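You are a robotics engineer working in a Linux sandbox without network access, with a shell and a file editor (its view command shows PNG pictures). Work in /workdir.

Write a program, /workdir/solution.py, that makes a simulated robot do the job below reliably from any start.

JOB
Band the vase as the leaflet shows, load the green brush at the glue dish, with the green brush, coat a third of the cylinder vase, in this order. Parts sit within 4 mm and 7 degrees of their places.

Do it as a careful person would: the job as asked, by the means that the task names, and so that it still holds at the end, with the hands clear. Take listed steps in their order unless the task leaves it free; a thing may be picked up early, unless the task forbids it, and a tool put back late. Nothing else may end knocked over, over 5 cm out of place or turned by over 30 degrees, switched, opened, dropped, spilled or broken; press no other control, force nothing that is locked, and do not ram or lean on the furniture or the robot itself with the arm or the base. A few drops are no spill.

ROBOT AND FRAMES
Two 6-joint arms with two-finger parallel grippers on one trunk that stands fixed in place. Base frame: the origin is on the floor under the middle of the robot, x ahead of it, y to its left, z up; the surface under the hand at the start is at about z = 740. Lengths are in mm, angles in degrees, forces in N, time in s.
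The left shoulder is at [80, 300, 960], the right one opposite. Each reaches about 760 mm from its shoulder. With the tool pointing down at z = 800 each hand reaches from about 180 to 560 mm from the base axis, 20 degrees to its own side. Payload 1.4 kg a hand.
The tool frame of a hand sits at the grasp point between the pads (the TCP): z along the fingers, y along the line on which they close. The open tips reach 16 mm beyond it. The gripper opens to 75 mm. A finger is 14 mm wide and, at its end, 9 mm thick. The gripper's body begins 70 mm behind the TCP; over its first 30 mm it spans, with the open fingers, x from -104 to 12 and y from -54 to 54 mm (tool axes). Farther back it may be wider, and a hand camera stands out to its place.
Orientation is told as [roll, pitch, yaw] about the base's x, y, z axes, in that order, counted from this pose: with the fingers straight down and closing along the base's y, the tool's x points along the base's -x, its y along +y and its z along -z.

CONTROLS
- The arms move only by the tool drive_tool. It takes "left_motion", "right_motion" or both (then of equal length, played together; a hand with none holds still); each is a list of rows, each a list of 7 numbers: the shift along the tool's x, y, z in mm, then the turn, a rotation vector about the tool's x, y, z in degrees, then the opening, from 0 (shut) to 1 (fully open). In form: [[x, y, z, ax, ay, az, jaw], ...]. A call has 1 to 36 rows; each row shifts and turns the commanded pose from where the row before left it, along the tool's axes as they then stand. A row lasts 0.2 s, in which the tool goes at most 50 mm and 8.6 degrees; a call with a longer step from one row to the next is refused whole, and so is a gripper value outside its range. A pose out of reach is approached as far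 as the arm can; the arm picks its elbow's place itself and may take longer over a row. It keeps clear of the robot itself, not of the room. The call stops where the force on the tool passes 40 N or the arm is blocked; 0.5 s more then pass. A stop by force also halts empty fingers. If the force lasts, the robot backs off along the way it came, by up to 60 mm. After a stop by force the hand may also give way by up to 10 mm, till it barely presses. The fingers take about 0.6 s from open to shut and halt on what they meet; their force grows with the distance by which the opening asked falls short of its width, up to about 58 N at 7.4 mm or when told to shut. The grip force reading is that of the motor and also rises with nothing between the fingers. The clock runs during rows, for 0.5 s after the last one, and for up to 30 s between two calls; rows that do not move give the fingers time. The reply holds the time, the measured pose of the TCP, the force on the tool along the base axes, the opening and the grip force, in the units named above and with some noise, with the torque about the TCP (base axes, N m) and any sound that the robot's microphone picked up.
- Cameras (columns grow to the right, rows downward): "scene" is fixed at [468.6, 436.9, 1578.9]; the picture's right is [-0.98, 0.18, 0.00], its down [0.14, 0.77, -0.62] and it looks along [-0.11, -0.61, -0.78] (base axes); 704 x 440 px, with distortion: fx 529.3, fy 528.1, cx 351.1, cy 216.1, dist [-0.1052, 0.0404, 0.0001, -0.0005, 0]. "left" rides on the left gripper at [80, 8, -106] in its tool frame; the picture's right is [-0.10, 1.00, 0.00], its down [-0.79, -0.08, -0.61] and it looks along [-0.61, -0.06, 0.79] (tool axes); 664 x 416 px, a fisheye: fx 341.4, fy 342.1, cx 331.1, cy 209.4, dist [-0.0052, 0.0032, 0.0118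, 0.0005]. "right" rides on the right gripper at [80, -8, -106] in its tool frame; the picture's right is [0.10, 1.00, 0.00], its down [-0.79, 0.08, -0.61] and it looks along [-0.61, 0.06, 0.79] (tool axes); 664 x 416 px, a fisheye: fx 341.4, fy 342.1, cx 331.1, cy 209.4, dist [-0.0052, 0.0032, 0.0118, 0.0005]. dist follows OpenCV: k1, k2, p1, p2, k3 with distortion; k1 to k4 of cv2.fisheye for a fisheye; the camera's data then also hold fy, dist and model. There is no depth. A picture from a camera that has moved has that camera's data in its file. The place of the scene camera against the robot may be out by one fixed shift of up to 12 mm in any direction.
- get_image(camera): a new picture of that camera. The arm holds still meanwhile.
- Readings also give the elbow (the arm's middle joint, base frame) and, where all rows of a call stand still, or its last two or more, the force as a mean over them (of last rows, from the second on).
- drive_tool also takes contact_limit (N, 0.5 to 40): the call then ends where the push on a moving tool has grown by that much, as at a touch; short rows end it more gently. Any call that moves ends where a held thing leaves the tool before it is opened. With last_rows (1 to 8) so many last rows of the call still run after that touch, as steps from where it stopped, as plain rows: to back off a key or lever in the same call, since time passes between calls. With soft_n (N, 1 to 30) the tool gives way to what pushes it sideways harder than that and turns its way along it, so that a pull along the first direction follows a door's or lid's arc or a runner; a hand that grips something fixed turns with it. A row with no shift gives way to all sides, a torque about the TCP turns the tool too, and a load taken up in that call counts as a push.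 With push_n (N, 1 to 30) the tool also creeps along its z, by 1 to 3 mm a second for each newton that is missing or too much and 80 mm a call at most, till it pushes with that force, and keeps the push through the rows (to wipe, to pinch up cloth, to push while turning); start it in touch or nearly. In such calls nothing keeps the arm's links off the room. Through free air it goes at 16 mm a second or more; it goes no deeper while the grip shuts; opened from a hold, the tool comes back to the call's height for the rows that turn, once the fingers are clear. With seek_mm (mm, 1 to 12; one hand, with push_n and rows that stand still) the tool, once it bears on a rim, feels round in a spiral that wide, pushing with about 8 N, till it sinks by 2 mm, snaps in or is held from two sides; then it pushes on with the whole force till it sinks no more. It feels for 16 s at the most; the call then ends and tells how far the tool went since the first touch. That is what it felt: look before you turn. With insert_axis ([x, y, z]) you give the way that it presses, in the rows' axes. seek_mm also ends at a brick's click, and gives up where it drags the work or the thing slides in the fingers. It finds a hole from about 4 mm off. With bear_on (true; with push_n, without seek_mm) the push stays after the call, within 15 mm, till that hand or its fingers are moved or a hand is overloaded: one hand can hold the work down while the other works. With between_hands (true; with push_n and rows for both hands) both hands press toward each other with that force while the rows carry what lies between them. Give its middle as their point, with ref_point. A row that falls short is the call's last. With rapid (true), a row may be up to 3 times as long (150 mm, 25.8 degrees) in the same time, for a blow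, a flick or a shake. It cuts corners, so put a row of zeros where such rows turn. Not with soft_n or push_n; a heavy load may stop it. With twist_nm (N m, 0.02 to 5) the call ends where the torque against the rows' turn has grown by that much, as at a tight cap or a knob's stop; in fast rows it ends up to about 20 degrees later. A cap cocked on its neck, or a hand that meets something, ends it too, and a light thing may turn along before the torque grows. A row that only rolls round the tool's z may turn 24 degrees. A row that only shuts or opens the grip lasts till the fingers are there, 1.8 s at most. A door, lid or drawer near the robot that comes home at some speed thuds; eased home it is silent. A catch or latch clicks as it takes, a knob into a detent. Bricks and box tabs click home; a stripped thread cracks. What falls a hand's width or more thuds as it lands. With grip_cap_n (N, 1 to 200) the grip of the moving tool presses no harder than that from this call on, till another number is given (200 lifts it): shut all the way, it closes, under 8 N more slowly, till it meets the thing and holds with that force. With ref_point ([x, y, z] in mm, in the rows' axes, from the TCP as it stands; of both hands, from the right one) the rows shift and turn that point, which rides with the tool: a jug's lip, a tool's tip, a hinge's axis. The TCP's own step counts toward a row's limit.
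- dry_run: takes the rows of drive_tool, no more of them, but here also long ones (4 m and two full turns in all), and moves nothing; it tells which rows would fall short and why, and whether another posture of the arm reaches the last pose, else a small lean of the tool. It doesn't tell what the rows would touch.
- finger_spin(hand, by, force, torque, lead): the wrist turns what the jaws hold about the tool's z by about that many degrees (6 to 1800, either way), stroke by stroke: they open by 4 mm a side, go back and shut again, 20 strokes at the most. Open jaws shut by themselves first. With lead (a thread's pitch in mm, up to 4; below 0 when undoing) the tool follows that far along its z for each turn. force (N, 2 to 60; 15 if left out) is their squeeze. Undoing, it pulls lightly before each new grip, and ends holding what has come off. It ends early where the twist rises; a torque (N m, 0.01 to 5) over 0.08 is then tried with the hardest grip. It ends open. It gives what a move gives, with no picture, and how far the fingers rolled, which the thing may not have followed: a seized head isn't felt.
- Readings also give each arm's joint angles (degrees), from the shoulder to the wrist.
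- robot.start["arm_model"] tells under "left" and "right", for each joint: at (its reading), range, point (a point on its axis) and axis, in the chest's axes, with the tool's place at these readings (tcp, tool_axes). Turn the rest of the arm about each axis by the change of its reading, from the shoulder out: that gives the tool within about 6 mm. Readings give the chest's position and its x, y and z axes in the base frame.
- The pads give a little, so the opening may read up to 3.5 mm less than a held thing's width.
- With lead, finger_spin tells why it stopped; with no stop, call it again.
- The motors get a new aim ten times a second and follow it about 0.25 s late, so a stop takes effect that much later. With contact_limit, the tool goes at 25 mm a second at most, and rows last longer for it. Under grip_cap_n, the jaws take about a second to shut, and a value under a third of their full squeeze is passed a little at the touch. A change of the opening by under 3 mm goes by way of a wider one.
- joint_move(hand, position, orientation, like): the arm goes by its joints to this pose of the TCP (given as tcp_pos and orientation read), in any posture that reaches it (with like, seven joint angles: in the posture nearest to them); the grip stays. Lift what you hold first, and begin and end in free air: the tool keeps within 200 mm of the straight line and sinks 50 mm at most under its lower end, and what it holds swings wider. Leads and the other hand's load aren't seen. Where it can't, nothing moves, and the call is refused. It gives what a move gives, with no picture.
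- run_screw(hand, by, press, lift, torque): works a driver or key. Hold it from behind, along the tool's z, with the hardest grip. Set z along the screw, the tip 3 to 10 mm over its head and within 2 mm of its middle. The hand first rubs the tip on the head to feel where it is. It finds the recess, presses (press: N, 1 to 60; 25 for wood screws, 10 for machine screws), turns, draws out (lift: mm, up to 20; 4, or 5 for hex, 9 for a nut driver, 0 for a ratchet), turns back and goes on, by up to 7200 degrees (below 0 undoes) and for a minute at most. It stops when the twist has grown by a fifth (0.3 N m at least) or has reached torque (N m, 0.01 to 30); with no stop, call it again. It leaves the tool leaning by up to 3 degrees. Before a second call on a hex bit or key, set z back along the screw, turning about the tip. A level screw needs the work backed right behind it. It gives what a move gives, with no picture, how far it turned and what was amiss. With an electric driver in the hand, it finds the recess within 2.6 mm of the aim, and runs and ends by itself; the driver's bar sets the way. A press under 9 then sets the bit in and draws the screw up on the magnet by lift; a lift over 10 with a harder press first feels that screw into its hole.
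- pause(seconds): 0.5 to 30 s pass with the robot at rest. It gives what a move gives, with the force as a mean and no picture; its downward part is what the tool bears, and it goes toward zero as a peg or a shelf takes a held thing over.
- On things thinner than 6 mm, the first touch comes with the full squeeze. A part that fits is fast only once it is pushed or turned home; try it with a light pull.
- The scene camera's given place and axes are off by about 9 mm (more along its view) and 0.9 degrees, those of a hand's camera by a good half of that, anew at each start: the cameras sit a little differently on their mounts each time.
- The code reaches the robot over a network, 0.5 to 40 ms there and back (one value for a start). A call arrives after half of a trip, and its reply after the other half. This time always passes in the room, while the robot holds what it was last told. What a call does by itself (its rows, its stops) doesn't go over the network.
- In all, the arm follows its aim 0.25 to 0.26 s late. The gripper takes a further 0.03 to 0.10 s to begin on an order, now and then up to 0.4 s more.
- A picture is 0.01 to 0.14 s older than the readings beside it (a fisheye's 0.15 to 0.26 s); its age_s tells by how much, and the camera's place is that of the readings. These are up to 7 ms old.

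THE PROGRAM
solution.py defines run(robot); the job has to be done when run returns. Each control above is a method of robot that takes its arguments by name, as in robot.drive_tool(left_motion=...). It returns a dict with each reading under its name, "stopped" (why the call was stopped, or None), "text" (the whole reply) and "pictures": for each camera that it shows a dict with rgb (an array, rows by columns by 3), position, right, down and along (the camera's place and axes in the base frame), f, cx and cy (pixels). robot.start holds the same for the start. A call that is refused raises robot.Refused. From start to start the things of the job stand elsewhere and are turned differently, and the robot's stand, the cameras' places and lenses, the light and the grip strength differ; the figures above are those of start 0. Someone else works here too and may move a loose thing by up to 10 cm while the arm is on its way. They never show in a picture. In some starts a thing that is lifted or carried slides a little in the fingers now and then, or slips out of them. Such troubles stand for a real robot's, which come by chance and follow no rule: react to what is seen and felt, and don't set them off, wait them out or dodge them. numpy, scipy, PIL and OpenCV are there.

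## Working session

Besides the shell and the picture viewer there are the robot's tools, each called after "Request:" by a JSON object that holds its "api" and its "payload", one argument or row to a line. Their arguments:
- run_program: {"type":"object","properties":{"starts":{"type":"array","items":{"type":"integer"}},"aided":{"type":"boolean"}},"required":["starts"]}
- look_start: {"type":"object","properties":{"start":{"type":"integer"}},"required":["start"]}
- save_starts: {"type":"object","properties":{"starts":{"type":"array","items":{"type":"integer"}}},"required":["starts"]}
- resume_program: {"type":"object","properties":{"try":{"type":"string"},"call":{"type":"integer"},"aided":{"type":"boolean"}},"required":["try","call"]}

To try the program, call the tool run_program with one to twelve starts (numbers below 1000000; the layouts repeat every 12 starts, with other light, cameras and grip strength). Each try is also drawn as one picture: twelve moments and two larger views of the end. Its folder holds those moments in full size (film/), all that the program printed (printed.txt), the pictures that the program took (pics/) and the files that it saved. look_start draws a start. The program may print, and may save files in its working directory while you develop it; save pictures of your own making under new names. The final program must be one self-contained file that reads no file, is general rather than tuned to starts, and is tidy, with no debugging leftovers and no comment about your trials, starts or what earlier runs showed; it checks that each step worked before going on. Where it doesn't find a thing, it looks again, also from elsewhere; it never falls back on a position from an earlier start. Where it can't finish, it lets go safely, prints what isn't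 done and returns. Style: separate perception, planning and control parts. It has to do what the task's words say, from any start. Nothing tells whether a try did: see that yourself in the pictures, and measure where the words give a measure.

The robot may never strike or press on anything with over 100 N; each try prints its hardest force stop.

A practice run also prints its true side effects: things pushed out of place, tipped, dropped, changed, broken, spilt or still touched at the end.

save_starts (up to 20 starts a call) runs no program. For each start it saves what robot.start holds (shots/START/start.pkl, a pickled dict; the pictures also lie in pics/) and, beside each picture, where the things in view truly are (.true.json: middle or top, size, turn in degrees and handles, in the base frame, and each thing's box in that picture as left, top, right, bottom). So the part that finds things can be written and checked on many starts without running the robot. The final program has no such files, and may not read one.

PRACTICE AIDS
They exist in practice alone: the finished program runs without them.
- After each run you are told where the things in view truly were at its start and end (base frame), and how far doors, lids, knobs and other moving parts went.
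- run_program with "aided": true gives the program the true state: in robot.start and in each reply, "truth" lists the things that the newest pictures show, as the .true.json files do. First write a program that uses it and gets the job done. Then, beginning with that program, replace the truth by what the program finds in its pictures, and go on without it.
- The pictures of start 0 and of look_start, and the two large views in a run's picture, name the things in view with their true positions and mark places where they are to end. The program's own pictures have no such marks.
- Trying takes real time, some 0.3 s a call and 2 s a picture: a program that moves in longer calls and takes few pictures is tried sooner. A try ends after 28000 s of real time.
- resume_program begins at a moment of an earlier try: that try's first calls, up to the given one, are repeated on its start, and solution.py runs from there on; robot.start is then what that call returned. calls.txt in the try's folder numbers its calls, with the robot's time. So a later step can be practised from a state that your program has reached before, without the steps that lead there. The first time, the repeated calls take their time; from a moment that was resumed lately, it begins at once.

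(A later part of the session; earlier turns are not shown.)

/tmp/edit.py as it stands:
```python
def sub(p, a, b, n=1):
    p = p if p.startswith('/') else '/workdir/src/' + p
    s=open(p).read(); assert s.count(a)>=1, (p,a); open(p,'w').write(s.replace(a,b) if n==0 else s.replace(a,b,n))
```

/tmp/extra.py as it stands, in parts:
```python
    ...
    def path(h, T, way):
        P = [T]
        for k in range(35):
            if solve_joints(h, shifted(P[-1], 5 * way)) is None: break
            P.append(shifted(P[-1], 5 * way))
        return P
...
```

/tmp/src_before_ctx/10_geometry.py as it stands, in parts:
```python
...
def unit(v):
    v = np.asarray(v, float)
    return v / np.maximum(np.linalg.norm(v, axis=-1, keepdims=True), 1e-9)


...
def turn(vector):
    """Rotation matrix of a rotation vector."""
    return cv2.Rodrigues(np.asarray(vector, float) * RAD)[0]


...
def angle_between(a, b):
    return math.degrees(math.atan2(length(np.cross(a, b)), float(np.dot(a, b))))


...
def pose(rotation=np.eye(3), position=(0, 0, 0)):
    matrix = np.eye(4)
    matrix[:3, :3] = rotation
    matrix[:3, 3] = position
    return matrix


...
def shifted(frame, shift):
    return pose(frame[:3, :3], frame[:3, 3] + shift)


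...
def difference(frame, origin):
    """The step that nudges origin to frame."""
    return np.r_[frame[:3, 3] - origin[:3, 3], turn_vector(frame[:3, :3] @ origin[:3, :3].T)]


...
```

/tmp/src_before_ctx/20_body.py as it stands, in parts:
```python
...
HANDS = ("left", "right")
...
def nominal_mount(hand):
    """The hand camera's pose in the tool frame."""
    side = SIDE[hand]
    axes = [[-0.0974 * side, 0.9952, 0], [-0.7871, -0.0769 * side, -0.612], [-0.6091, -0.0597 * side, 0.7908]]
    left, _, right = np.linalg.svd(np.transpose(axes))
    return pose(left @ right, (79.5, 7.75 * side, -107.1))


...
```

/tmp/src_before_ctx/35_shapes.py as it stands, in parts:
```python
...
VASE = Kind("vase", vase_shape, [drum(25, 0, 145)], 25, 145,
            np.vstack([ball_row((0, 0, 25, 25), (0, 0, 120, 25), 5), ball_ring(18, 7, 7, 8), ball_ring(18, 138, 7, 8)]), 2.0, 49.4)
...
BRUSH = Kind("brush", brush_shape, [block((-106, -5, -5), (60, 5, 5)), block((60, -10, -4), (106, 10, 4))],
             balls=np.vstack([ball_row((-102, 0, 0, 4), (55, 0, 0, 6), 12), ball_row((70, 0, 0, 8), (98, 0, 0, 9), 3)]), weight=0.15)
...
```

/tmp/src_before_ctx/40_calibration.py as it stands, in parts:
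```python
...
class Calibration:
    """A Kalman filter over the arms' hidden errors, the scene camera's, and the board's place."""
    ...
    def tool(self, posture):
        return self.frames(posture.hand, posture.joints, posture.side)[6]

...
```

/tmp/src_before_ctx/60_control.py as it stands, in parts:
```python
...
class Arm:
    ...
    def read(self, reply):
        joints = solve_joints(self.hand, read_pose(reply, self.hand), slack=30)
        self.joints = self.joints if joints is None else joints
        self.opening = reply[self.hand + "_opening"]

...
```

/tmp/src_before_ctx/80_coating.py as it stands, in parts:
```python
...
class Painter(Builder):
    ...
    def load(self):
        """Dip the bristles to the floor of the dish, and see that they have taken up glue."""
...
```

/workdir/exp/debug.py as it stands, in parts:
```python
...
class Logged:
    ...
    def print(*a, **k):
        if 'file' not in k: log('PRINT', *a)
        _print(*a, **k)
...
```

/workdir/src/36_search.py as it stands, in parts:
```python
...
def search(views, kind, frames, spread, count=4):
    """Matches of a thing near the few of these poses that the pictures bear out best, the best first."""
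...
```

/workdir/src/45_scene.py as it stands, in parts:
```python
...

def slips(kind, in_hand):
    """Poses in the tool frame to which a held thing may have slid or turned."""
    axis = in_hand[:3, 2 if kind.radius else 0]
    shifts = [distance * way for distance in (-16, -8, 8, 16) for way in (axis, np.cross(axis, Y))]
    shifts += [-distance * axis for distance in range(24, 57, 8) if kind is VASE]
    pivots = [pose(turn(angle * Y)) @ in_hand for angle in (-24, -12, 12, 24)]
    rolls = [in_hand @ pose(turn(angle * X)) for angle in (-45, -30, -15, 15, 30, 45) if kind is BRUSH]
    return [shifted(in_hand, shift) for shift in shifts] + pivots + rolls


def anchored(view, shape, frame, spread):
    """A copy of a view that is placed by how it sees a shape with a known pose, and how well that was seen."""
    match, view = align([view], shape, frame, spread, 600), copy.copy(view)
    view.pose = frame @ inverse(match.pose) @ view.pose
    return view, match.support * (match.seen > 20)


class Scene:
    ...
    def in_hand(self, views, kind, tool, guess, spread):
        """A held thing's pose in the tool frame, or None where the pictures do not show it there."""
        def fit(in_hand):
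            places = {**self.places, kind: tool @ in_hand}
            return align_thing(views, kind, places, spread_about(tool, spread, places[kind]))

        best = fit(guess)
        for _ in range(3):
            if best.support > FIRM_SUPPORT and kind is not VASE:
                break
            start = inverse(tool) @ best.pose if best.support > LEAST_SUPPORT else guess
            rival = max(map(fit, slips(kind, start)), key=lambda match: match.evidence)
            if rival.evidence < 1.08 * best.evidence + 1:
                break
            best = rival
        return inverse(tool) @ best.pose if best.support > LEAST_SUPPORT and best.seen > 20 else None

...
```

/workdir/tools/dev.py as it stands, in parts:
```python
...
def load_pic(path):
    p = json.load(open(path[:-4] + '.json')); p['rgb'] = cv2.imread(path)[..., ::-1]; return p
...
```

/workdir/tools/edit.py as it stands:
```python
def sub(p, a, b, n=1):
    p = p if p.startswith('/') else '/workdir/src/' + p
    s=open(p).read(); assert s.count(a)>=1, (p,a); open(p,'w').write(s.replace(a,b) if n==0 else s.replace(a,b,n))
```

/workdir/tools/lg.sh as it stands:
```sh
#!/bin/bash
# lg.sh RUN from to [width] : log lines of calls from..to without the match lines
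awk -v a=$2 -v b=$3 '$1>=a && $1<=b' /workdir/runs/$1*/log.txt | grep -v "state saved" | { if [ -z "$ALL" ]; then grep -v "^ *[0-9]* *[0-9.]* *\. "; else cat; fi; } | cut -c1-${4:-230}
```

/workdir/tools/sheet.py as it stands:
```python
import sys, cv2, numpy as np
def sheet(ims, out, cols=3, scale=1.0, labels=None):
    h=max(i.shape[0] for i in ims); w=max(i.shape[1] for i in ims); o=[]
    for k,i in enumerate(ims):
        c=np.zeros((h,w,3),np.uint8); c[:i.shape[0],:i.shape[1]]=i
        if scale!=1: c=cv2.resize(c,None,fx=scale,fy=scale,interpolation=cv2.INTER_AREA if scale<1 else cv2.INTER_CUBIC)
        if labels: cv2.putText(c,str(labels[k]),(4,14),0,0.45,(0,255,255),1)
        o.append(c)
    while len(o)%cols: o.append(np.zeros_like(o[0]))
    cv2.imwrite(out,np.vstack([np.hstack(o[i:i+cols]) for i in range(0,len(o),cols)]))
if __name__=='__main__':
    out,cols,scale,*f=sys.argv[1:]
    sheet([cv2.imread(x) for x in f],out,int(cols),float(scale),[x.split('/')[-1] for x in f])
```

View /tmp/side.png

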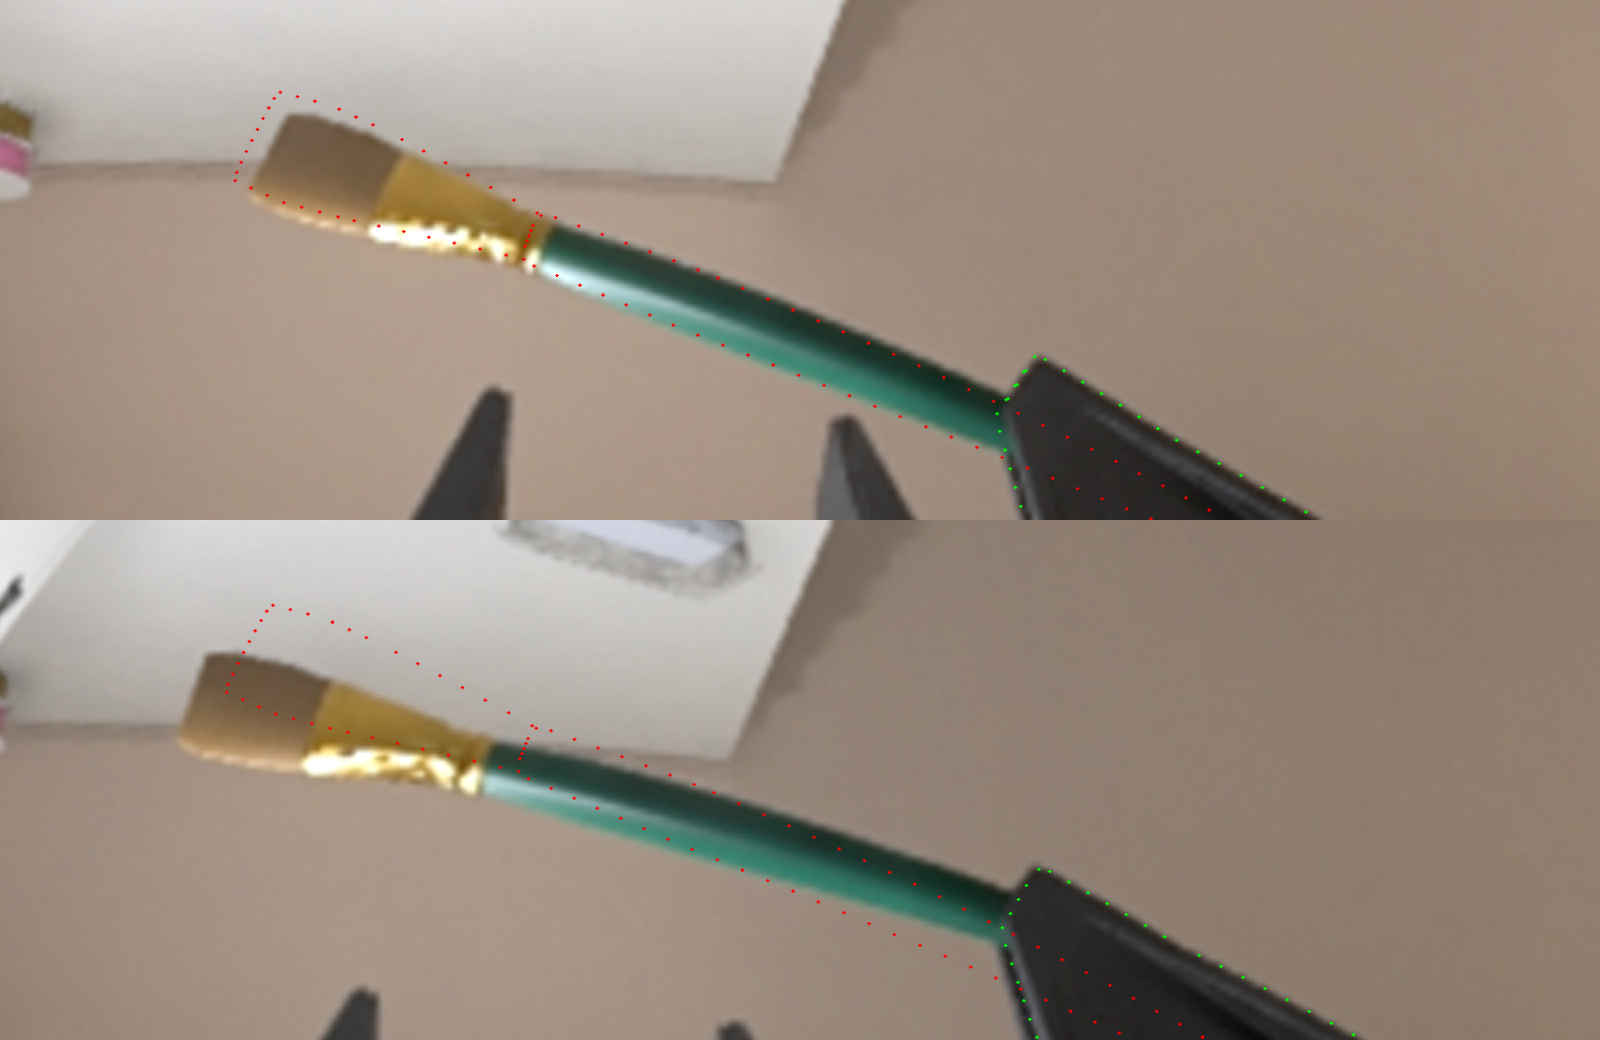

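```bash
cd /workdir; cat > /tmp/e2.py <<'EOF'
exec(open('/workdir/tools/edit.py').read())
s = open('/workdir/src/45_scene.py').read()
a = s.index('def slips('); b = s.index('def anchored(')
s = s[:a] + '''def slips(kind, in_hand, down, end_on):
    """Poses in the tool frame to which a held thing may have slid or turned. Seen end on, a slide cannot be told from a tilt."""
    axis = in_hand[:3, 2 if kind.radius else 0]
    shifts = [distance * axis for distance in ((-8, 8) if kind.radius else (-20, -10, 10, 20)) if not end_on]
    if kind is VASE:
        ways = [-axis] if angle_between(-axis, down) < 20 else [-axis, unit(down * (1, 0, 1))]
        shifts += [distance * way for distance in range(16, 57, 8) for way in ways]
    pivots = [pose(turn(angle * Y)) @ in_hand for angle in (-24, -12, 12, 24)]
    rolls = [in_hand @ pose(turn(angle * X)) for angle in (-45, -30, -15, 15, 30, 45) if kind is BRUSH]
    return [shifted(in_hand, shift) for shift in shifts] + pivots + rolls


''' + s[b:]
s = s.replace("slips(kind, start))", "slips(kind, start, -tool[2, :3], spread[2] == 0))")
s = s.replace("1.08 * best.evidence + 1:", "1.1 * best.evidence + 1.5:")
open('/workdir/src/45_scene.py', 'w').write(s)
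EOF
python /tmp/e2.py; sed -i 's/if h == s\[.cam.\]:$/if h == s["cam"]:/' tools/t_hand.py
run() { for s in "$@"; do python tools/t_hand.py 033_start$s "" "END_ON_SPREAD=(1.5,1.0,0.0,1.5,3.0,4.0)" > /tmp/a$s.txt; done; }
run 67 70 69 62 & run 61 66 68; wait
cat > /tmp/summ.py <<'EOF'
import re, sys, numpy as np
for s in sys.argv[1:]:
    print('==', s); rows = []
    for l in open(f'/tmp/a{s}.txt'):
        m = re.search(r'true \[(.*?)\]\?? now \[(.*?)\] was \[(.*?)\] tilt (\d+)/(\d+)', l); t, n, w = (np.array(m[k].split(), float) for k in (1, 2, 3)); tt, nt = int(m[4]), int(m[5]); tt = min(tt, 180 - tt)
        bad = ' NO ' in l or np.abs(t - n).max() > 6 or abs(tt - nt) > 7; rows.append((*(t - n), tt - nt, float(l.split()[-1][:-1])))
        if bad: print(l.rstrip()[:190])
    rows = np.array(rows); print('n', len(rows), 'mean', rows.mean(0).round(1), 'sd', rows.std(0).round(1), 'cpu', rows[:, -1].sum())
EOF
python /tmp/summ.py 67 70 69 62 61 66 68
```

```text
== 67
V56  brush  l* ok  true [-9. -1. 65.] now [-11.  -0.  61.] was [-11.  -0.  61.] tilt 78/90 roll -89 open 6.9 first s0.59 e33 best s0.65 e37 fits 15 1.3s
V61  brush  l  ok  true [-9.  1. 62.] now [-10.  -1.  60.] was [-10.   0.  60.] tilt 57/66 roll -108 open 6.9 first s0.66 e20 best s0.66 e20 fits 1 0.1s
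V62  brush  l  ok  true [-9.  1. 63.] now [-10.  -1.  60.] was [-9. -0. 60.] tilt 61/70 roll -110 open 6.5 first s0.62 e17 best s0.62 e17 fits 1 0.1s
V69  brush  l  ok  true [-8. -2. 67.] now [-7. -0. 60.] was [-9.  0. 59.] tilt 47/47 roll -125 open 6.1 first s0.80 e27 best s0.80 e27 fits 1 0.1s
V70  brush  l  ok  true [-9. -2. 67.] now [-7. -0. 60.] was [-9.  0. 59.] tilt 48/48 roll -126 open 6.1 first s0.83 e29 best s0.83 e29 fits 1 0.1s
V79  brush  r  ok  true [-8.  1.  5.] now [-6.  0.  6.] was [-9.  0. 12.] tilt 43/35 roll -109 open 8.6 first s0.38 e7 best s0.56 e13 fits 29 2.0s
V80  brush  r  ok  true [-7. -1.  9.] now [-6.  0.  6.] was [-11.  -1.   4.] tilt 35/45 roll -109 open 8.6 first s0.52 e13 best s0.56 e13 fits 15 1.0s
n 32 mean [ 1.2 -0.8  2.1 -1.6  0.4] sd [2.  1.5 2.9 3.6 0.5] cpu 12.399999999999999
== 70
V59  brush  l  ok  true [-13.  -1.  66.] now [-13.   0.  69.] was [-16.  -1.  69.] tilt 81/89 roll -90 open 6.5 first s0.65 e23 best s0.65 e23 fits 1 0.1s
n 41 mean [ 1.5 -0.2  1.2 -0.4  0.5] sd [1.6 1.  2.  2.3 0.6] cpu 19.1
== 69
V61  brush  l  ok  true [-14.  -3.  70.] now [-12.   0.  62.] was [-14.   0.  62.] tilt 81/83 roll -92 open 6.6 first s0.72 e22 best s0.72 e22 fits 1 0.1s
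V69  brush  l* ok  true [-10.  -3.  72.] now [-13.   0.  68.] was [-11.   0.  73.] tilt 66/74 roll -107 open 6.7 first s0.68 e41 best s0.68 e41 fits 1 0.2s
V72  brush  l* ok  true [-10.  -2.  72.] now [-12.   0.  65.] was [-13.  -0.  68.] tilt 62/62 roll -120 open 6.3 first s0.70 e43 best s0.70 e43 fits 1 0.2s
V73  brush  l  ok  true [-10.  -2.  72.] now [-14.  -0.  65.] was [-12.   0.  65.] tilt 62/62 roll -120 open 6.3 first s0.79 e27 best s0.79 e27 fits 1 0.1s
V77  brush  l  ok  true [-11.   0.  65.] now [-18.  -0.  72.] was [-14.  -0.  69.] tilt 61/62 roll -121 open 6.3 first s0.57 e16 best s0.57 e16 fits 11 0.7s
V82  brush  l* ok  true [-6. -2. 74.] now [-10.  -1.  71.] was [-9. -1. 68.] tilt 53/62 roll -119 open 6.0 first s0.64 e38 best s0.64 e38 fits 1 0.1s
n 31 mean [ 2.2 -1.   1.5 -2.   0.4] sd [2.3 1.3 3.6 3.2 0.5] cpu 11.299999999999997
== 62
n 9 mean [ 3.4  0.1  1.4 -0.6  0.8] sd [1.3 0.6 1.1 0.7 0.3] cpu 7.2
== 61
V8   vase   r  ok  true [ -6. -14.  10.] now [-11.  -0.   3.] was [-9.  0.  5.] tilt 43/43 roll 0 open 49.1 first s0.80 e32 best s0.80 e32 fits 19 1.2s
V137 brush  l  ok  true [-20.  -2.  64.] now [-17.   0.  57.] was [-16.   0.  57.] tilt 86/85 roll -96 open 7.3 first s0.61 e18 best s0.61 e18 fits 1 0.1s
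V140 brush  l  ok  true [-19.   3.  63.] now [-16.   1.  58.] was [-17.   0.  58.] tilt 80/72 roll -102 open 7.3 first s0.59 e18 best s0.59 e18 fits 11 0.7s
n 64 mean [-0.4  0.   3.9  0.2  0.4] sd [2.  2.4 2.2 2.1 0.5] cpu 25.6
== 66
V60  brush  l* ok  true [-14.  -1.  63.] now [-15.  -0.  54.] was [-13.  -0.  57.] tilt 87/88 roll -92 open 7.3 first s0.61 e35 best s0.61 e35 fits 1 0.1s
V61  brush  l  ok  true [-15.  -1.  63.] now [-13.   0.  55.] was [-16.  -0.  55.] tilt 87/87 roll -94 open 7.3 first s0.75 e23 best s0.75 e23 fits 1 0.1s
V62  brush  l  ok  true [-15.  -1.  62.] now [-15.  -0.  54.] was [-13.   0.  55.] tilt 86/82 roll -97 open 7.3 first s0.66 e19 best s0.66 e19 fits 1 0.1s
V63  brush  l  ok  true [-15.  -2.  61.] now [-15.   0.  54.] was [-13.   0.  55.] tilt 78/76 roll -97 open 7.3 first s0.72 e20 best s0.72 e20 fits 1 0.1s
V64  brush  l  ok  true [-15.  -1.  62.] now [-14.   0.  54.] was [-15.   0.  55.] tilt 81/78 roll -98 open 7.3 first s0.82 e24 best s0.82 e24 fits 1 0.1s
V65  brush  l  ok  true [-15.   1.  61.] now [-14.   0.  54.] was [-14.   0.  55.] tilt 74/73 roll -96 open 7.2 first s0.84 e26 best s0.84 e26 fits 1 0.1s
V66  brush  l  ok  true [-15.  -0.  61.] now [-15.   0.  54.] was [-15.   0.  55.] tilt 77/75 roll -97 open 7.2 first s0.74 e21 best s0.74 e21 fits 1 0.1s
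V67  brush  l  ok  true [-17.   0.  62.] now [-14.   0.  54.] was [-15.   0.  55.] tilt 71/72 roll -94 open 7.2 first s0.78 e23 best s0.78 e23 fits 1 0.1s
V68  brush  l  ok  true [-18.  -1.  61.] now [-14.   0.  54.] was [-14.   0.  55.] tilt 78/77 roll -96 open 7.2 first s0.76 e22 best s0.76 e22 fits 1 0.1s
V69  brush  l  ok  true [-18.  -0.  61.] now [-14.   0.  54.] was [-14.   0.  55.] tilt 66/63 roll -98 open 7.2 first s0.64 e17 best s0.64 e17 fits 1 0.1s
V70  brush  l  ok  true [-18.   1.  62.] now [-11.   1.  54.] was [-15.   0.  54.] tilt 99/84 roll -98 open 7.2 first s0.69 e21 best s0.69 e21 fits 1 0.1s
V71  brush  l  ok  true [-18.   1.  61.] now [-11.   1.  54.] was [-12.   1.  55.] tilt 86/85 roll -96 open 7.3 first s0.76 e23 best s0.76 e23 fits 1 0.1s
V72  brush  l* ok  true [-16.  -1.  63.] now [-16.   1.  54.] was [-11.   1.  54.] tilt 86/84 roll -96 open 7.3 first s0.57 e33 best s0.58 e33 fits 15 1.4s
V73  brush  l  ok  true [-16.  -1.  63.] now [-14.   0.  55.] was [-16.   1.  54.] tilt 86/84 roll -96 open 7.3 first s0.82 e24 best s0.82 e24 fits 1 0.1s
V74  brush  l  ok  true [-17.  -3.  62.] now [-14.   0.  54.] was [-14.   0.  55.] tilt 85/84 roll -96 open 7.3 first s0.69 e20 best s0.69 e20 fits 1 0.1s
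V75  brush  l* ok  true [-16.  -1.  62.] now [-16.   1.  54.] was [-14.   0.  55.] tilt 85/84 roll -96 open 7.3 first s0.60 e33 best s0.60 e33 fits 15 1.4s
V76  brush  l  ok  true [-16.  -1.  62.] now [-14.   0.  55.] was [-17.   0.  55.] tilt 85/85 roll -95 open 7.3 first s0.75 e22 best s0.75 e22 fits 1 0.1s
V80  brush  l* ok  true [-15.  -1.  62.] now [-16.   1.  55.] was [-10.   1.  54.] tilt 85/87 roll -92 open 7.3 first s0.55 e31 best s0.55 e31 fits 15 1.2s
V81  brush  l  ok  true [-16.  -1.  62.] now [-14.   0.  55.] was [-16.   1.  55.] tilt 85/84 roll -96 open 7.3 first s0.83 e25 best s0.83 e25 fits 1 0.1s
V83  brush  l* ok  true [-15.  -1.  63.] now [-16.   0.  54.] was [-13.   0.  56.] tilt 85/85 roll -95 open 7.3 first s0.53 e30 best s0.55 e30 fits 15 1.4s
V84  brush  l  ok  true [-15.  -1.  63.] now [-15.  -0.  54.] was [-17.   0.  54.] tilt 85/84 roll -96 open 7.3 first s0.77 e22 best s0.77 e22 fits 1 0.1s
V85  brush  l  ok  true [-16.  -0.  62.] now [-15.   0.  54.] was [-15.   0.  55.] tilt 89/88 roll -95 open 7.3 first s0.65 e17 best s0.65 e17 fits 1 0.1s
V86  brush  l  ok  true [-14.  -1.  62.] now [-14.   0.  54.] was [-15.   0.  55.] tilt 97/83 roll -94 open 7.3 first s0.76 e22 best s0.76 e22 fits 1 0.1s
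V87  brush  l  ok  true [-16.   0.  61.] now [-15.   0.  54.] was [-14.   0.  54.] tilt 83/86 roll -92 open 7.3 first s0.70 e20 best s0.70 e20 fits 1 0.1s
V88  brush  l  ok  true [-19.  -0.  62.] now [-14.   0.  54.] was [-15.   0.  54.] tilt 101/79 roll -94 open 7.3 first s0.70 e20 best s0.70 e20 fits 1 0.1s
V89  brush  l  ok  true [-17.  -2.  61.] now [-13.   0.  54.] was [-14.   0.  55.] tilt 89/89 roll -94 open 7.3 first s0.67 e19 best s0.67 e19 fits 1 0.1s
V90  brush  l* ok  true [-15.  -1.  63.] now [-17.   1.  56.] was [-13.   1.  54.] tilt 86/86 roll -94 open 7.3 first s0.53 e32 best s0.55 e34 fits 15 1.4s
V91  brush  l  ok  true [-16.  -1.  63.] now [-15.   0.  56.] was [-17.   0.  55.] tilt 86/85 roll -95 open 7.3 first s0.77 e23 best s0.77 e23 fits 1 0.1s
V93  brush  l* ok  true [-16.  -1.  63.] now [-17.   0.  54.] was [-15.   0.  55.] tilt 86/86 roll -94 open 7.3 first s0.54 e31 best s0.55 e32 fits 15 1.3s
V94  brush  l  ok  true [-16.  -1.  63.] now [-15.   0.  54.] was [-17.   0.  54.] tilt 86/85 roll -95 open 7.3 first s0.74 e22 best s0.74 e22 fits 1 0.1s
V95  brush  l  ok  true [-18.  -0.  61.] now [-13.   1.  54.] was [-15.   0.  55.] tilt 78/78 roll -95 open 7.3 first s0.62 e17 best s0.62 e17 fits 1 0.1s
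V96  brush  l  ok  true [-18.  -0.  61.] now [-12.   1.  54.] was [-12.   1.  54.] tilt 85/83 roll -97 open 7.3 first s0.70 e22 best s0.70 e22 fits 1 0.1s
V97  brush  l  ok  true [-17.  -1.  62.] now [-12.   1.  54.] was [-12.   1.  54.] tilt 77/76 roll -96 open 7.3 first s0.70 e21 best s0.70 e21 fits 1 0.1s
V98  brush  l* ok  true [-16.  -1.  63.] now [-16.   1.  55.] was [-12.   1.  54.] tilt 85/84 roll -96 open 7.3 first s0.54 e29 best s0.56 e30 fits 15 1.3s
V99  brush  l  ok  true [-16.  -1.  63.] now [-14.   0.  55.] was [-17.   1.  55.] tilt 85/84 roll -96 open 7.3 first s0.79 e23 best s0.79 e23 fits 1 0.1s
V101 brush  l* ok  true [-15.  -1.  64.] now [-17.   1.  57.] was [-13.   1.  55.] tilt 85/83 roll -98 open 7.3 first s0.53 e30 best s0.53 e30 fits 15 1.3s
V102 brush  l  ok  true [-16.  -1.  64.] now [-16.  -0.  57.] was [-17.   1.  55.] tilt 85/84 roll -96 open 7.3 first s0.78 e25 best s0.78 e25 fits 1 0.1s
V103 brush  l  ok  true [-15.  -1.  60.] now [-17.  -0.  57.] was [-14.   0.  55.] tilt 85/76 roll -103 open 7.3 first s0.56 e16 best s0.73 e20 fits 11 0.7s
V110 brush  l  ok  true [-17.  -1.  61.] now [-17.  -1.  57.] was [-13.   0.  55.] tilt 99/71 roll -85 open 7.3 first s0.58 e15 best s0.67 e18 fits 11 0.6s
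V115 brush  l* ok  true [-15.  -0.  63.] now [-17.   0.  54.] was [-14.   0.  54.] tilt 85/86 roll -94 open 7.1 first s0.52 e31 best s0.52 e31 fits 15 1.1s
V116 brush  l  ok  true [-15.   0.  63.] now [-14.   0.  54.] was [-17.   0.  54.] tilt 85/84 roll -96 open 7.1 first s0.78 e24 best s0.78 e24 fits 1 0.1s
V117 brush  l  ok  true [-17.  -1.  61.] now [-12.   1.  54.] was [-14.   0.  54.] tilt 93/90 roll -98 open 7.1 first s0.65 e19 best s0.65 e19 fits 1 0.1s
V118 brush  l  ok  true [-16.  -0.  61.] now [-11.   1.  54.] was [-11.   1.  54.] tilt 84/83 roll -96 open 7.1 first s0.63 e18 best s0.63 e18 fits 1 0.1s
V119 brush  l  ok  true [-13.  -1.  61.] now [-13.   1.  54.] was [-11.   1.  54.] tilt 91/90 roll -97 open 7.1 first s0.63 e18 best s0.63 e18 fits 1 0.1s
V120 brush  l  ok  true [-14.  -0.  62.] now [-13.   1.  54.] was [-13.   1.  54.] tilt 89/83 roll -101 open 7.1 first s0.72 e20 best s0.72 e20 fits 1 0.1s
V121 brush  l  ok  true [-14.   1.  61.] now [-15.   0.  54.] was [-12.   1.  54.] tilt 92/83 roll -103 open 7.1 first s0.67 e18 best s0.67 e18 fits 1 0.1s
V123 brush  l  ok  true [-20.   1.  61.] now [-14.   0.  54.] was [-14.   0.  54.] tilt 101/83 roll -99 open 7.1 first s0.72 e18 best s0.72 e18 fits 1 0.0s
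V125 brush  l* ok  true [-15.   0.  63.] now [-17.   0.  55.] was [-13.   0.  54.] tilt 85/83 roll -97 open 7.1 first s0.50 e29 best s0.52 e31 fits 15 1.2s
V126 brush  l  ok  true [-15.   0.  63.] now [-15.   0.  55.] was [-17.   1.  55.] tilt 85/83 roll -97 open 7.1 first s0.81 e23 best s0.81 e23 fits 1 0.1s
V127 brush  l  ok  true [-15.  -1.  62.] now [-15.   0.  54.] was [-14.   0.  55.] tilt 68/66 roll -97 open 7.1 first s0.65 e18 best s0.65 e18 fits 1 0.1s
V130 brush  r  ok  true [2. 0. 3.] now [ 5. -1. -1.] was [3. 0. 3.] tilt 68/79 roll 142 open 10.6 first s0.48 e12 best s0.56 e15 fits 29 1.6s
V131 brush  r  ok  true [2. 0. 5.] now [ 3. -0.  3.] was [ 2. -0.  2.] tilt 1/16 roll -138 open 10.6 first s0.49 e12 best s0.60 e17 fits 29 1.8s
n 89 mean [-0.9 -0.7  5.6  0.9  0.4] sd [2.6 1.  2.7 3.3 0.5] cpu 32.2
== 68
V39  lipped r  NO  true [ 4.  2. 10.] now [ 2. -0. 10.] was [ 2. -0. 10.] tilt 1/1 roll 0 open 56.9 first s0.30 e9 best s0.30 e9 fits 7 0.4s
V54  brush  r  ok  true [-1. -1. 20.] now [ 2. -1.  9.] was [ 0. -0. 13.] tilt 5/9 roll 173 open 10.3 first s0.85 e29 best s0.85 e29 fits 1 0.0s
V55  brush  r  ok  true [-3. -3. 21.] now [ 4. -1.  9.] was [ 2. -1.  9.] tilt 67/67 roll 174 open 10.3 first s0.73 e25 best s0.73 e25 fits 1 0.0s
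V58  brush  l  ok  true [-15.  -2.  68.] now [-13.  -0.  61.] was [-12.   0.  61.] tilt 66/66 roll -88 open 7.0 first s0.64 e19 best s0.64 e19 fits 1 0.0s
V65  brush  l* ok  true [-16.  -1.  68.] now [-17.  -1.  69.] was [-13.   0.  70.] tilt 89/79 roll -101 open 7.1 first s0.50 e26 best s0.61 e35 fits 15 1.2s
V83  brush  l* NO  true [-17.  -1.  68.] now [-21.  -1.  70.] was [-16.  -1.  70.] tilt 86/80 roll -101 open 7.0 first s0.00 e0 best s0.00 e-0 fits 0 0.1s
V134 brush  l  ok  true [-15.   1.  69.] now [-16.   0.  70.] was [-15.  -0.  68.] tilt 97/74 roll -85 open 6.6 first s0.48 e14 best s0.55 e17 fits 21 1.3s
V145 brush  r  ok  true [ 5. -2. 18.] now [ 9. -1.  9.] was [ 7. -0. 14.] tilt 64/66 roll 173 open 10.4 first s0.74 e23 best s0.74 e23 fits 1 0.1s
V146 brush  r  ok  true [ 7. -1. 20.] now [9. 0. 8.] was [ 9. -1.  9.] tilt 3/5 roll 174 open 10.4 first s0.92 e27 best s0.92 e27 fits 1 0.1s
n 97 mean [ 1.1  0.3 -1.3  1.6  0.4] sd [1.9 1.  3.3 2.8 0.5] cpu 37.5
```

```bash
cd /workdir; python /tmp/t_side.py 66:60 66:72; tools/lg.sh 033_start66 140 160 200 | grep -v "^ *[0-9]* *[0-9.]* *grip" | head -40
```

```text
66:60 anchor 0.6767097202486629 eye in tool [ -64.1 -235.4   19.9] [ -64.9 -229.    15.2]
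  dz -8 [-15.3  -0.6  53.7] 0.48 106
  dz -4 [-15.4  -0.3  54.2] 0.49 107
  dz 0 [-15.4   0.   54.7] 0.49 107
  dz 4 [-16.  -0.  57.] 0.44 107
  dz 8 [-17.   -0.1  61.2] 0.32 106
  free [-16.3  -1.8  56.6] 0.53 106
66:72 anchor 0.6762527674327061 eye in tool [ -60.  -233.6   15.7] [ -61.6 -226.    12.4]
  dz -8 [-15.2   0.3  49.8] 0.34 106
  dz -4 [-16.2   0.4  53.7] 0.48 107
  dz 0 [-16.3   0.7  54.2] 0.48 107
  dz 4 [-16.3   1.   54.8] 0.47 108
  dz 8 [-16.9   0.8  56.8] 0.42 108
  free [-17.5  -2.6  55.8] 0.53 107
 140  295.7  go left <533.3,71.6,947.4 t70.4 y87> = None err [ 2.77  0.8  -0.54  0.51 -0.52  0.17] q [-10.  38.  81.  26. 156.  56.]
 141  295.7  look left V55 glas:[498.0, -143.0, 780.0]t0 cyli:[498.0, -143.0, 870.0]t0 gree:[537.0, 16.0, 939.0]t91
 141  295.7  confirm (V55) vase [4.  4.  3.  0.5 0.5 0. ] = True <499.8,-147.2,797.6 t0.3 y0>
 141  295.7  in_hand (V55) brush <536.1,72.4,946.9 t69.9 y86> <-13.8,-0.1,59.5 t89.2 y-177> (2.00 1.00 0.00 1.50 3.00 1.00) = <-11.3,0.7,59.7 t89.1 y-176>
 142  298.7  slide left (<525.1,27.9,941.0 t71.2 y87> <510.7,24.0,941.0 t71.2 y87>) 40 = None err [ 0.04  0.11 -0.59 -0.05 -0.08  0.1 ] q [-17.  33.  92.   7. 153.  43.]
 142  298.7  PRESS 12.00 -14 8 120.00 sunk 4.57 z 119.54 az 18.26
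 143  301.9  slide left (<506.6,23.5,863.2 t71.2 y87>) 40 = None err [ 4.95  1.51  4.19  0.   -1.16  0.71] q [-17.  41.  99.  -9. 152.  42.]
 143  301.9  PRESS 12.00 -14 8 42.00 sunk 1.52 z 46.48 az 18.47
 144  304.4  slide left (<525.4,27.7,863.0 t71.2 y87> <531.4,74.4,869.2 t71.2 y87>) 70 = None err [-2.07  0.15 -1.98 -0.03  0.32 -0.03] q [-10.  43.  91.  10. 158.  55.]
 144  304.4 > brush_stripe
 145  306.6  go left <510.8,83.8,947.5 t71.1 y119> = None err [-0.93 -1.33  2.9  -0.46 -0.59 -0.37] q [ -9.  31.  92.  18. 157.  42.]
 146  306.6  look left V56 glas:[498.0, -143.0, 780.0]t0 cyli:[497.0, -144.0, 870.0]t0 gree:[515.0, 26.0, 944.0]t80
 146  306.6  confirm (V56) vase [4.  4.  3.  0.5 0.5 0. ] = True <499.2,-146.7,797.9 t0.7 y0>
 146  306.6  in_hand (V56) brush <509.9,82.5,950.4 t71.7 y118> <-11.3,0.7,59.7 t89.1 y-176> (2.00 1.00 0.00 1.50 3.00 1.00) = <-11.1,0.9,59.3 t89.0 y-176>
 147  309.6  slide left (<507.7,34.3,943.8 t69.0 y117> <494.9,26.9,943.8 t69.0 y117>) 40 = None err [ 0.66  1.6  -4.14  0.32  0.46  0.54] q [-17.  31.  95.   8. 150.  32.]
 147  309.6  PRESS 24.00 -25 8 120.00 sunk 2.16 z 114.58 az 35.19
 148  312.8  slide left (<491.7,26.6,866.1 t69.0 y117>) 40 = None err [ 5.14  1.53  3.67  0.02 -1.3   0.7 ] q [-17.  38. 102.  -8. 149.  32.]
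 148  312.8  PRESS 24.00 -25 8 42.00 sunk 0.95 z 46.14 az 30.83
 149  315.4  slide left (<508.6,34.5,865.8 t69.0 y117> <510.4,83.0,872.0 t69.0 y117>) 70 = None err [-1.95 -0.18 -2.73  0.12  0.67  0.18] q [ -9.  39.  97.   9. 155.  44.]
 149  315.4 > examine
 152  322.8    (board not matched)
 152  322.8  look right V57
 152  322.8  in_hand (V57) brush <303.0,48.8,1068.7 t57.2 y144> <-11.1,0.9,59.3 t89.0 y-176> (3.00 0.30 5.00 0.30 4.00 1.00) = <-15.7,1.1,57.1 t89.2 y-177>
 152  322.8  RAW [95.9  91.18 90.58] [186. 167. 151.]
 152  322.8  bristle_tint = -0.06
 153  326.4  go right <275.0,-320.0,985.0 t0.0 y180> = None err [-0.92 -1.35 -0.29 -0.13  0.03 -0.13] q [ -5.  -1. 106.  78.  87.  -4.]
 154  326.4  look left V58 glas:[498.0, -143.0, 780.0]t0 cyli:[497.0, -144.0, 870.0]t0 gree:[349.0, 20.0, 1047.0]t87
 154  326.4  in_hand (V58) brush <302.9,48.8,1068.6 t57.2 y144> <-15.7,1.1,57.1 t89.2 y-177> (2.00 1.00 0.00 1.50 3.00 1.00) = <-13.3,0.2,57.1 t88.8 y-176>
 154  326.4 examine = -0.06
 154  326.4 reckon Coat -0.06 = None {share:0.04 sweeps:1 harder:0.00 to_do:(36.00 48.00 60.00 72.00 84.00 96.00 108.00 120.00) unreckoned:() strokes_left:0 dry:-0.91 full:-0.04}
 154  326.4 > load
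 154  326.4  > dip 1
 154  326.4   plan_dip = <-13.3,9.0,10.0 t37.0 y146>
 155  331.4   go left <634.9,242.9,893.5 t40.1 y139> = None err [-2.09  0.86 -2.24  0.23  0.92  0.6 ] q [ -1.  50.  59.  38. 114.  33.]
 156  331.4   look left V59
 156  331.4   confirm (V59) glue dish None = True <723.7,166.0,738.9 t0.4 y173>
 156  331.4   in_hand (V59) brush <632.9,243.4,891.1 t39.2 y140> <-13.3,0.2,57.1 t88.8 y-176> (2.00 1.00 0.00 1.50 3.00 1.00) = <-13.3,-0.1,56.9 t88.6 y-176>
 157  334.1   slide left (<636.8,240.2,883.2 t38.8 y139> <636.8,240.2,848.2 t38.8 y139>) 40 = None err [ 1.47 -1.56  3.89 -0.2  -0.48 -0.13] q [ -1.  53.  63.  31. 113.  33.]
 159  337.7   slide left <636.8,240.2,894.2 t38.8 y139> 50 = None err [-0.29 -1.6  -0.35 -0.12 -0.16 -0.15] q [ -1.  51.  56.  39. 113.  33.]
 159  337.7  > examine
```

View /tmp/side.png

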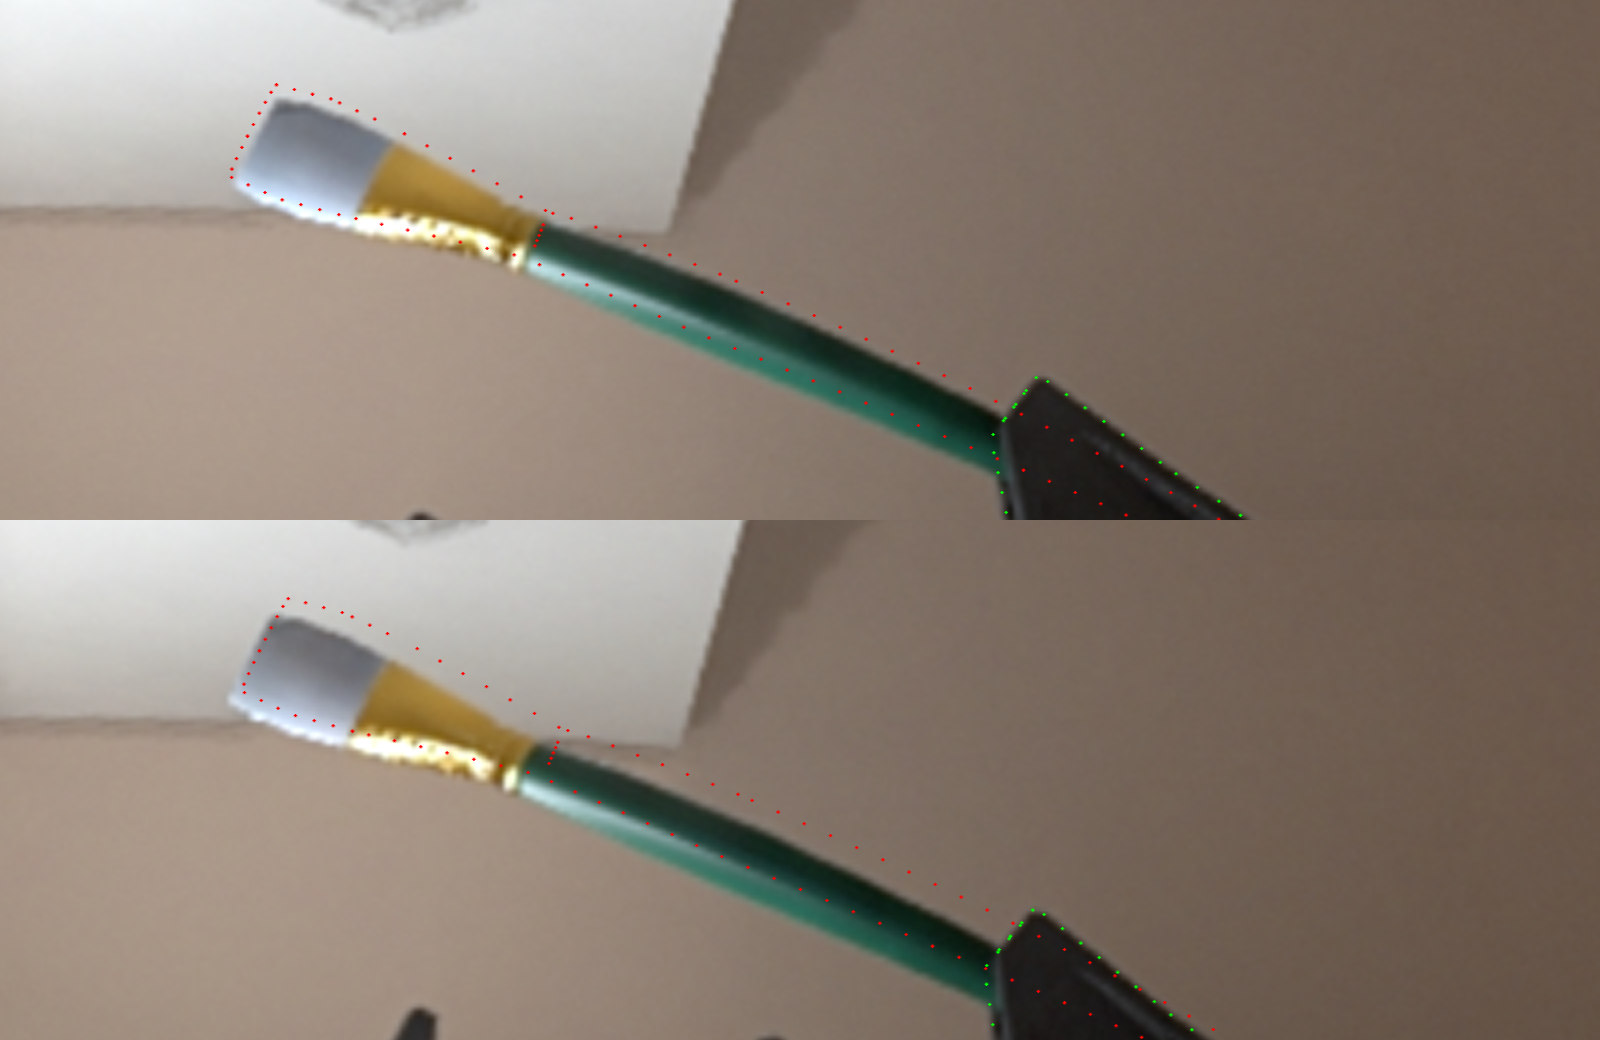

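```bash
cd /workdir; cat > /tmp/t_mount.py <<'EOF'
exec(open('/workdir/tools/dev.py').read())
for s in range(60, 72):
    cal = pickle.load(open(f'runs/033_start{s}/shots.pkl', 'rb'))[2]; st = pickle.load(open(f'runs/033_start{s}/shots.pkl', 'rb'))[0]
    p = load_pic(f'runs/033_start{s}/pics/000_left.png') if os.path.exists(f'runs/033_start{s}/pics/000_left.png') else None
    print(s, *(f"{h[0]} {difference(cal['mount'][h], nominal_mount(h)).round(1)} s{cal['mount_support'][h]:.2f} st {cal['state'][Calibration.PART[h]][12:15].round(1)} trunk {cal['state'][Calibration.PART[h]][18:21].round(1)}" for h in HANDS), p and p['f'])
EOF
python /tmp/t_mount.py; ls runs/033_start66/pics | head -5
```

```text
60 l [-9.4 -0.1  9.1  0.2 -0.  -0.2] s0.85 st [-0.2 -0.1  0.1] trunk [ 1.  -1.7  0.3] r [ 0.   2.7  4.6 -0.   0.  -0.7] s0.88 st [-0.2  0.4 -0.4] trunk [ 1.2 -2.7  0.6] 341.4
61 l [ 3.4 -2.   3.8 -0.2 -0.   0.1] s0.73 st [1.2 0.1 0.3] trunk [ 5.5 -0.3 -0.5] r [-2.3 -2.4  0.  -0.1  0.   0.1] s0.88 st [ 0.7  0.8 -1.3] trunk [-11.2  -5.9   2.7] 341.4
62 l [-6.8  0.1 11.5 -0.4  0.1  0.4] s0.90 st [-0.2 -0.2 -0. ] trunk [7.7 1.6 0.8] r [ 0.3  5.5  0.8 -0.2  0.  -0. ] s0.89 st [ 0.1  0.4 -0.2] trunk [-0.   4.5 -0.4] 341.4
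63 l [-6.4 -1.  -1.3  0.4 -0.1 -0. ] s0.83 st [ 0.1  0.1 -0.7] trunk [-4.5 -0.7 -0.9] r [ 0.9  3.1 -6.6 -0.1 -0.  -0.1] s0.93 st [ 0.3  0.2 -0.6] trunk [-1.6 -7.3  1.2] 341.4
64 l [ 7.1 -0.3 -8.4 -0.2 -0.   0.1] s0.84 st [ 0.2 -0.1  0.4] trunk [-3.6  2.7  2.5] r [ 2.9 -0.8 -6.2 -0.3  0.  -0.2] s0.88 st [ 0.1  1.  -0.3] trunk [10.2 -3.3 -0.3] 341.4
65 l [ 0.1 -3.   0.7  0.1  0.1  0.1] s0.80 st [-1.1  0.3  0. ] trunk [ 1.7  0.9 -0.1] r [-7.5 -0.1 12.4  0.6 -0.  -0.5] s0.90 st [ 0.2  0.2 -0.3] trunk [-4.  -5.2  4.2] 341.4
66 l [-2.2  5.7  4.6  0.  -0.1  0. ] s0.74 st [0.3 0.2 0.1] trunk [ 6.  -1.6 -1.5] r [ 3.5  1.3  3.  -0.1 -0.  -0.3] s0.92 st [ 0.3  0.4 -1. ] trunk [-8.4 -1.1  2. ] 341.4
67 l [-8.1  0.4  9.  -0.  -0.  -0.1] s0.80 st [-0.5 -0.1 -0.2] trunk [-2.6  1.5  1. ] r [-4.5 -0.6  9.2  0.   0.1 -0.1] s0.81 st [-0.7 -0.6 -0.6] trunk [ 3.3 -0.6  0.4] 341.4
68 l [ 9.6  5.  -6.5 -0.4 -0.   0.4] s0.75 st [ 0.1 -0.6 -0.6] trunk [ 0.1 -1.9 -0.4] r [ 0.7 -1.  -1.6 -0.  -0.  -0.3] s0.87 st [ 0.2  0.5 -0.3] trunk [-6.6 -4.2  3.8] 341.4
69 l [ 1.6  1.8 -6.  -0.1 -0.   0. ] s0.82 st [ 0.5 -0.3 -0.6] trunk [-8.1  2.5  0.4] r [ 5.5  0.7 -4.8 -0.3 -0.1 -0.2] s0.84 st [ 1.4 -0.1 -0.6] trunk [11.3 -2.6  0.1] 341.4
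70 l [ 6.6 -4.5  0.1  0.1 -0.1 -0.2] s0.72 st [ 1.4 -0.9 -0.4] trunk [-10.3  -1.   -0.2] r [-4.6  2.4  4.3  0.2  0.  -0.3] s0.91 st [ 0.8 -0.4 -1. ] trunk [20.9 -6.2 -5. ] 341.4
71 l [ 0.8  2.9 -7.1 -0.3 -0.   0.1] s0.74 st [-0. -0.  0.] trunk [-3.7 -0.4 -0.4] r [ 3.7  1.5  2.6 -0.5 -0.   0.2] s0.94 st [-0.2 -0.  -0.2] trunk [3.1 0.6 0.6] 341.4
000_left.json
000_left.png
000_right.json
000_right.png
000_scene.json
```

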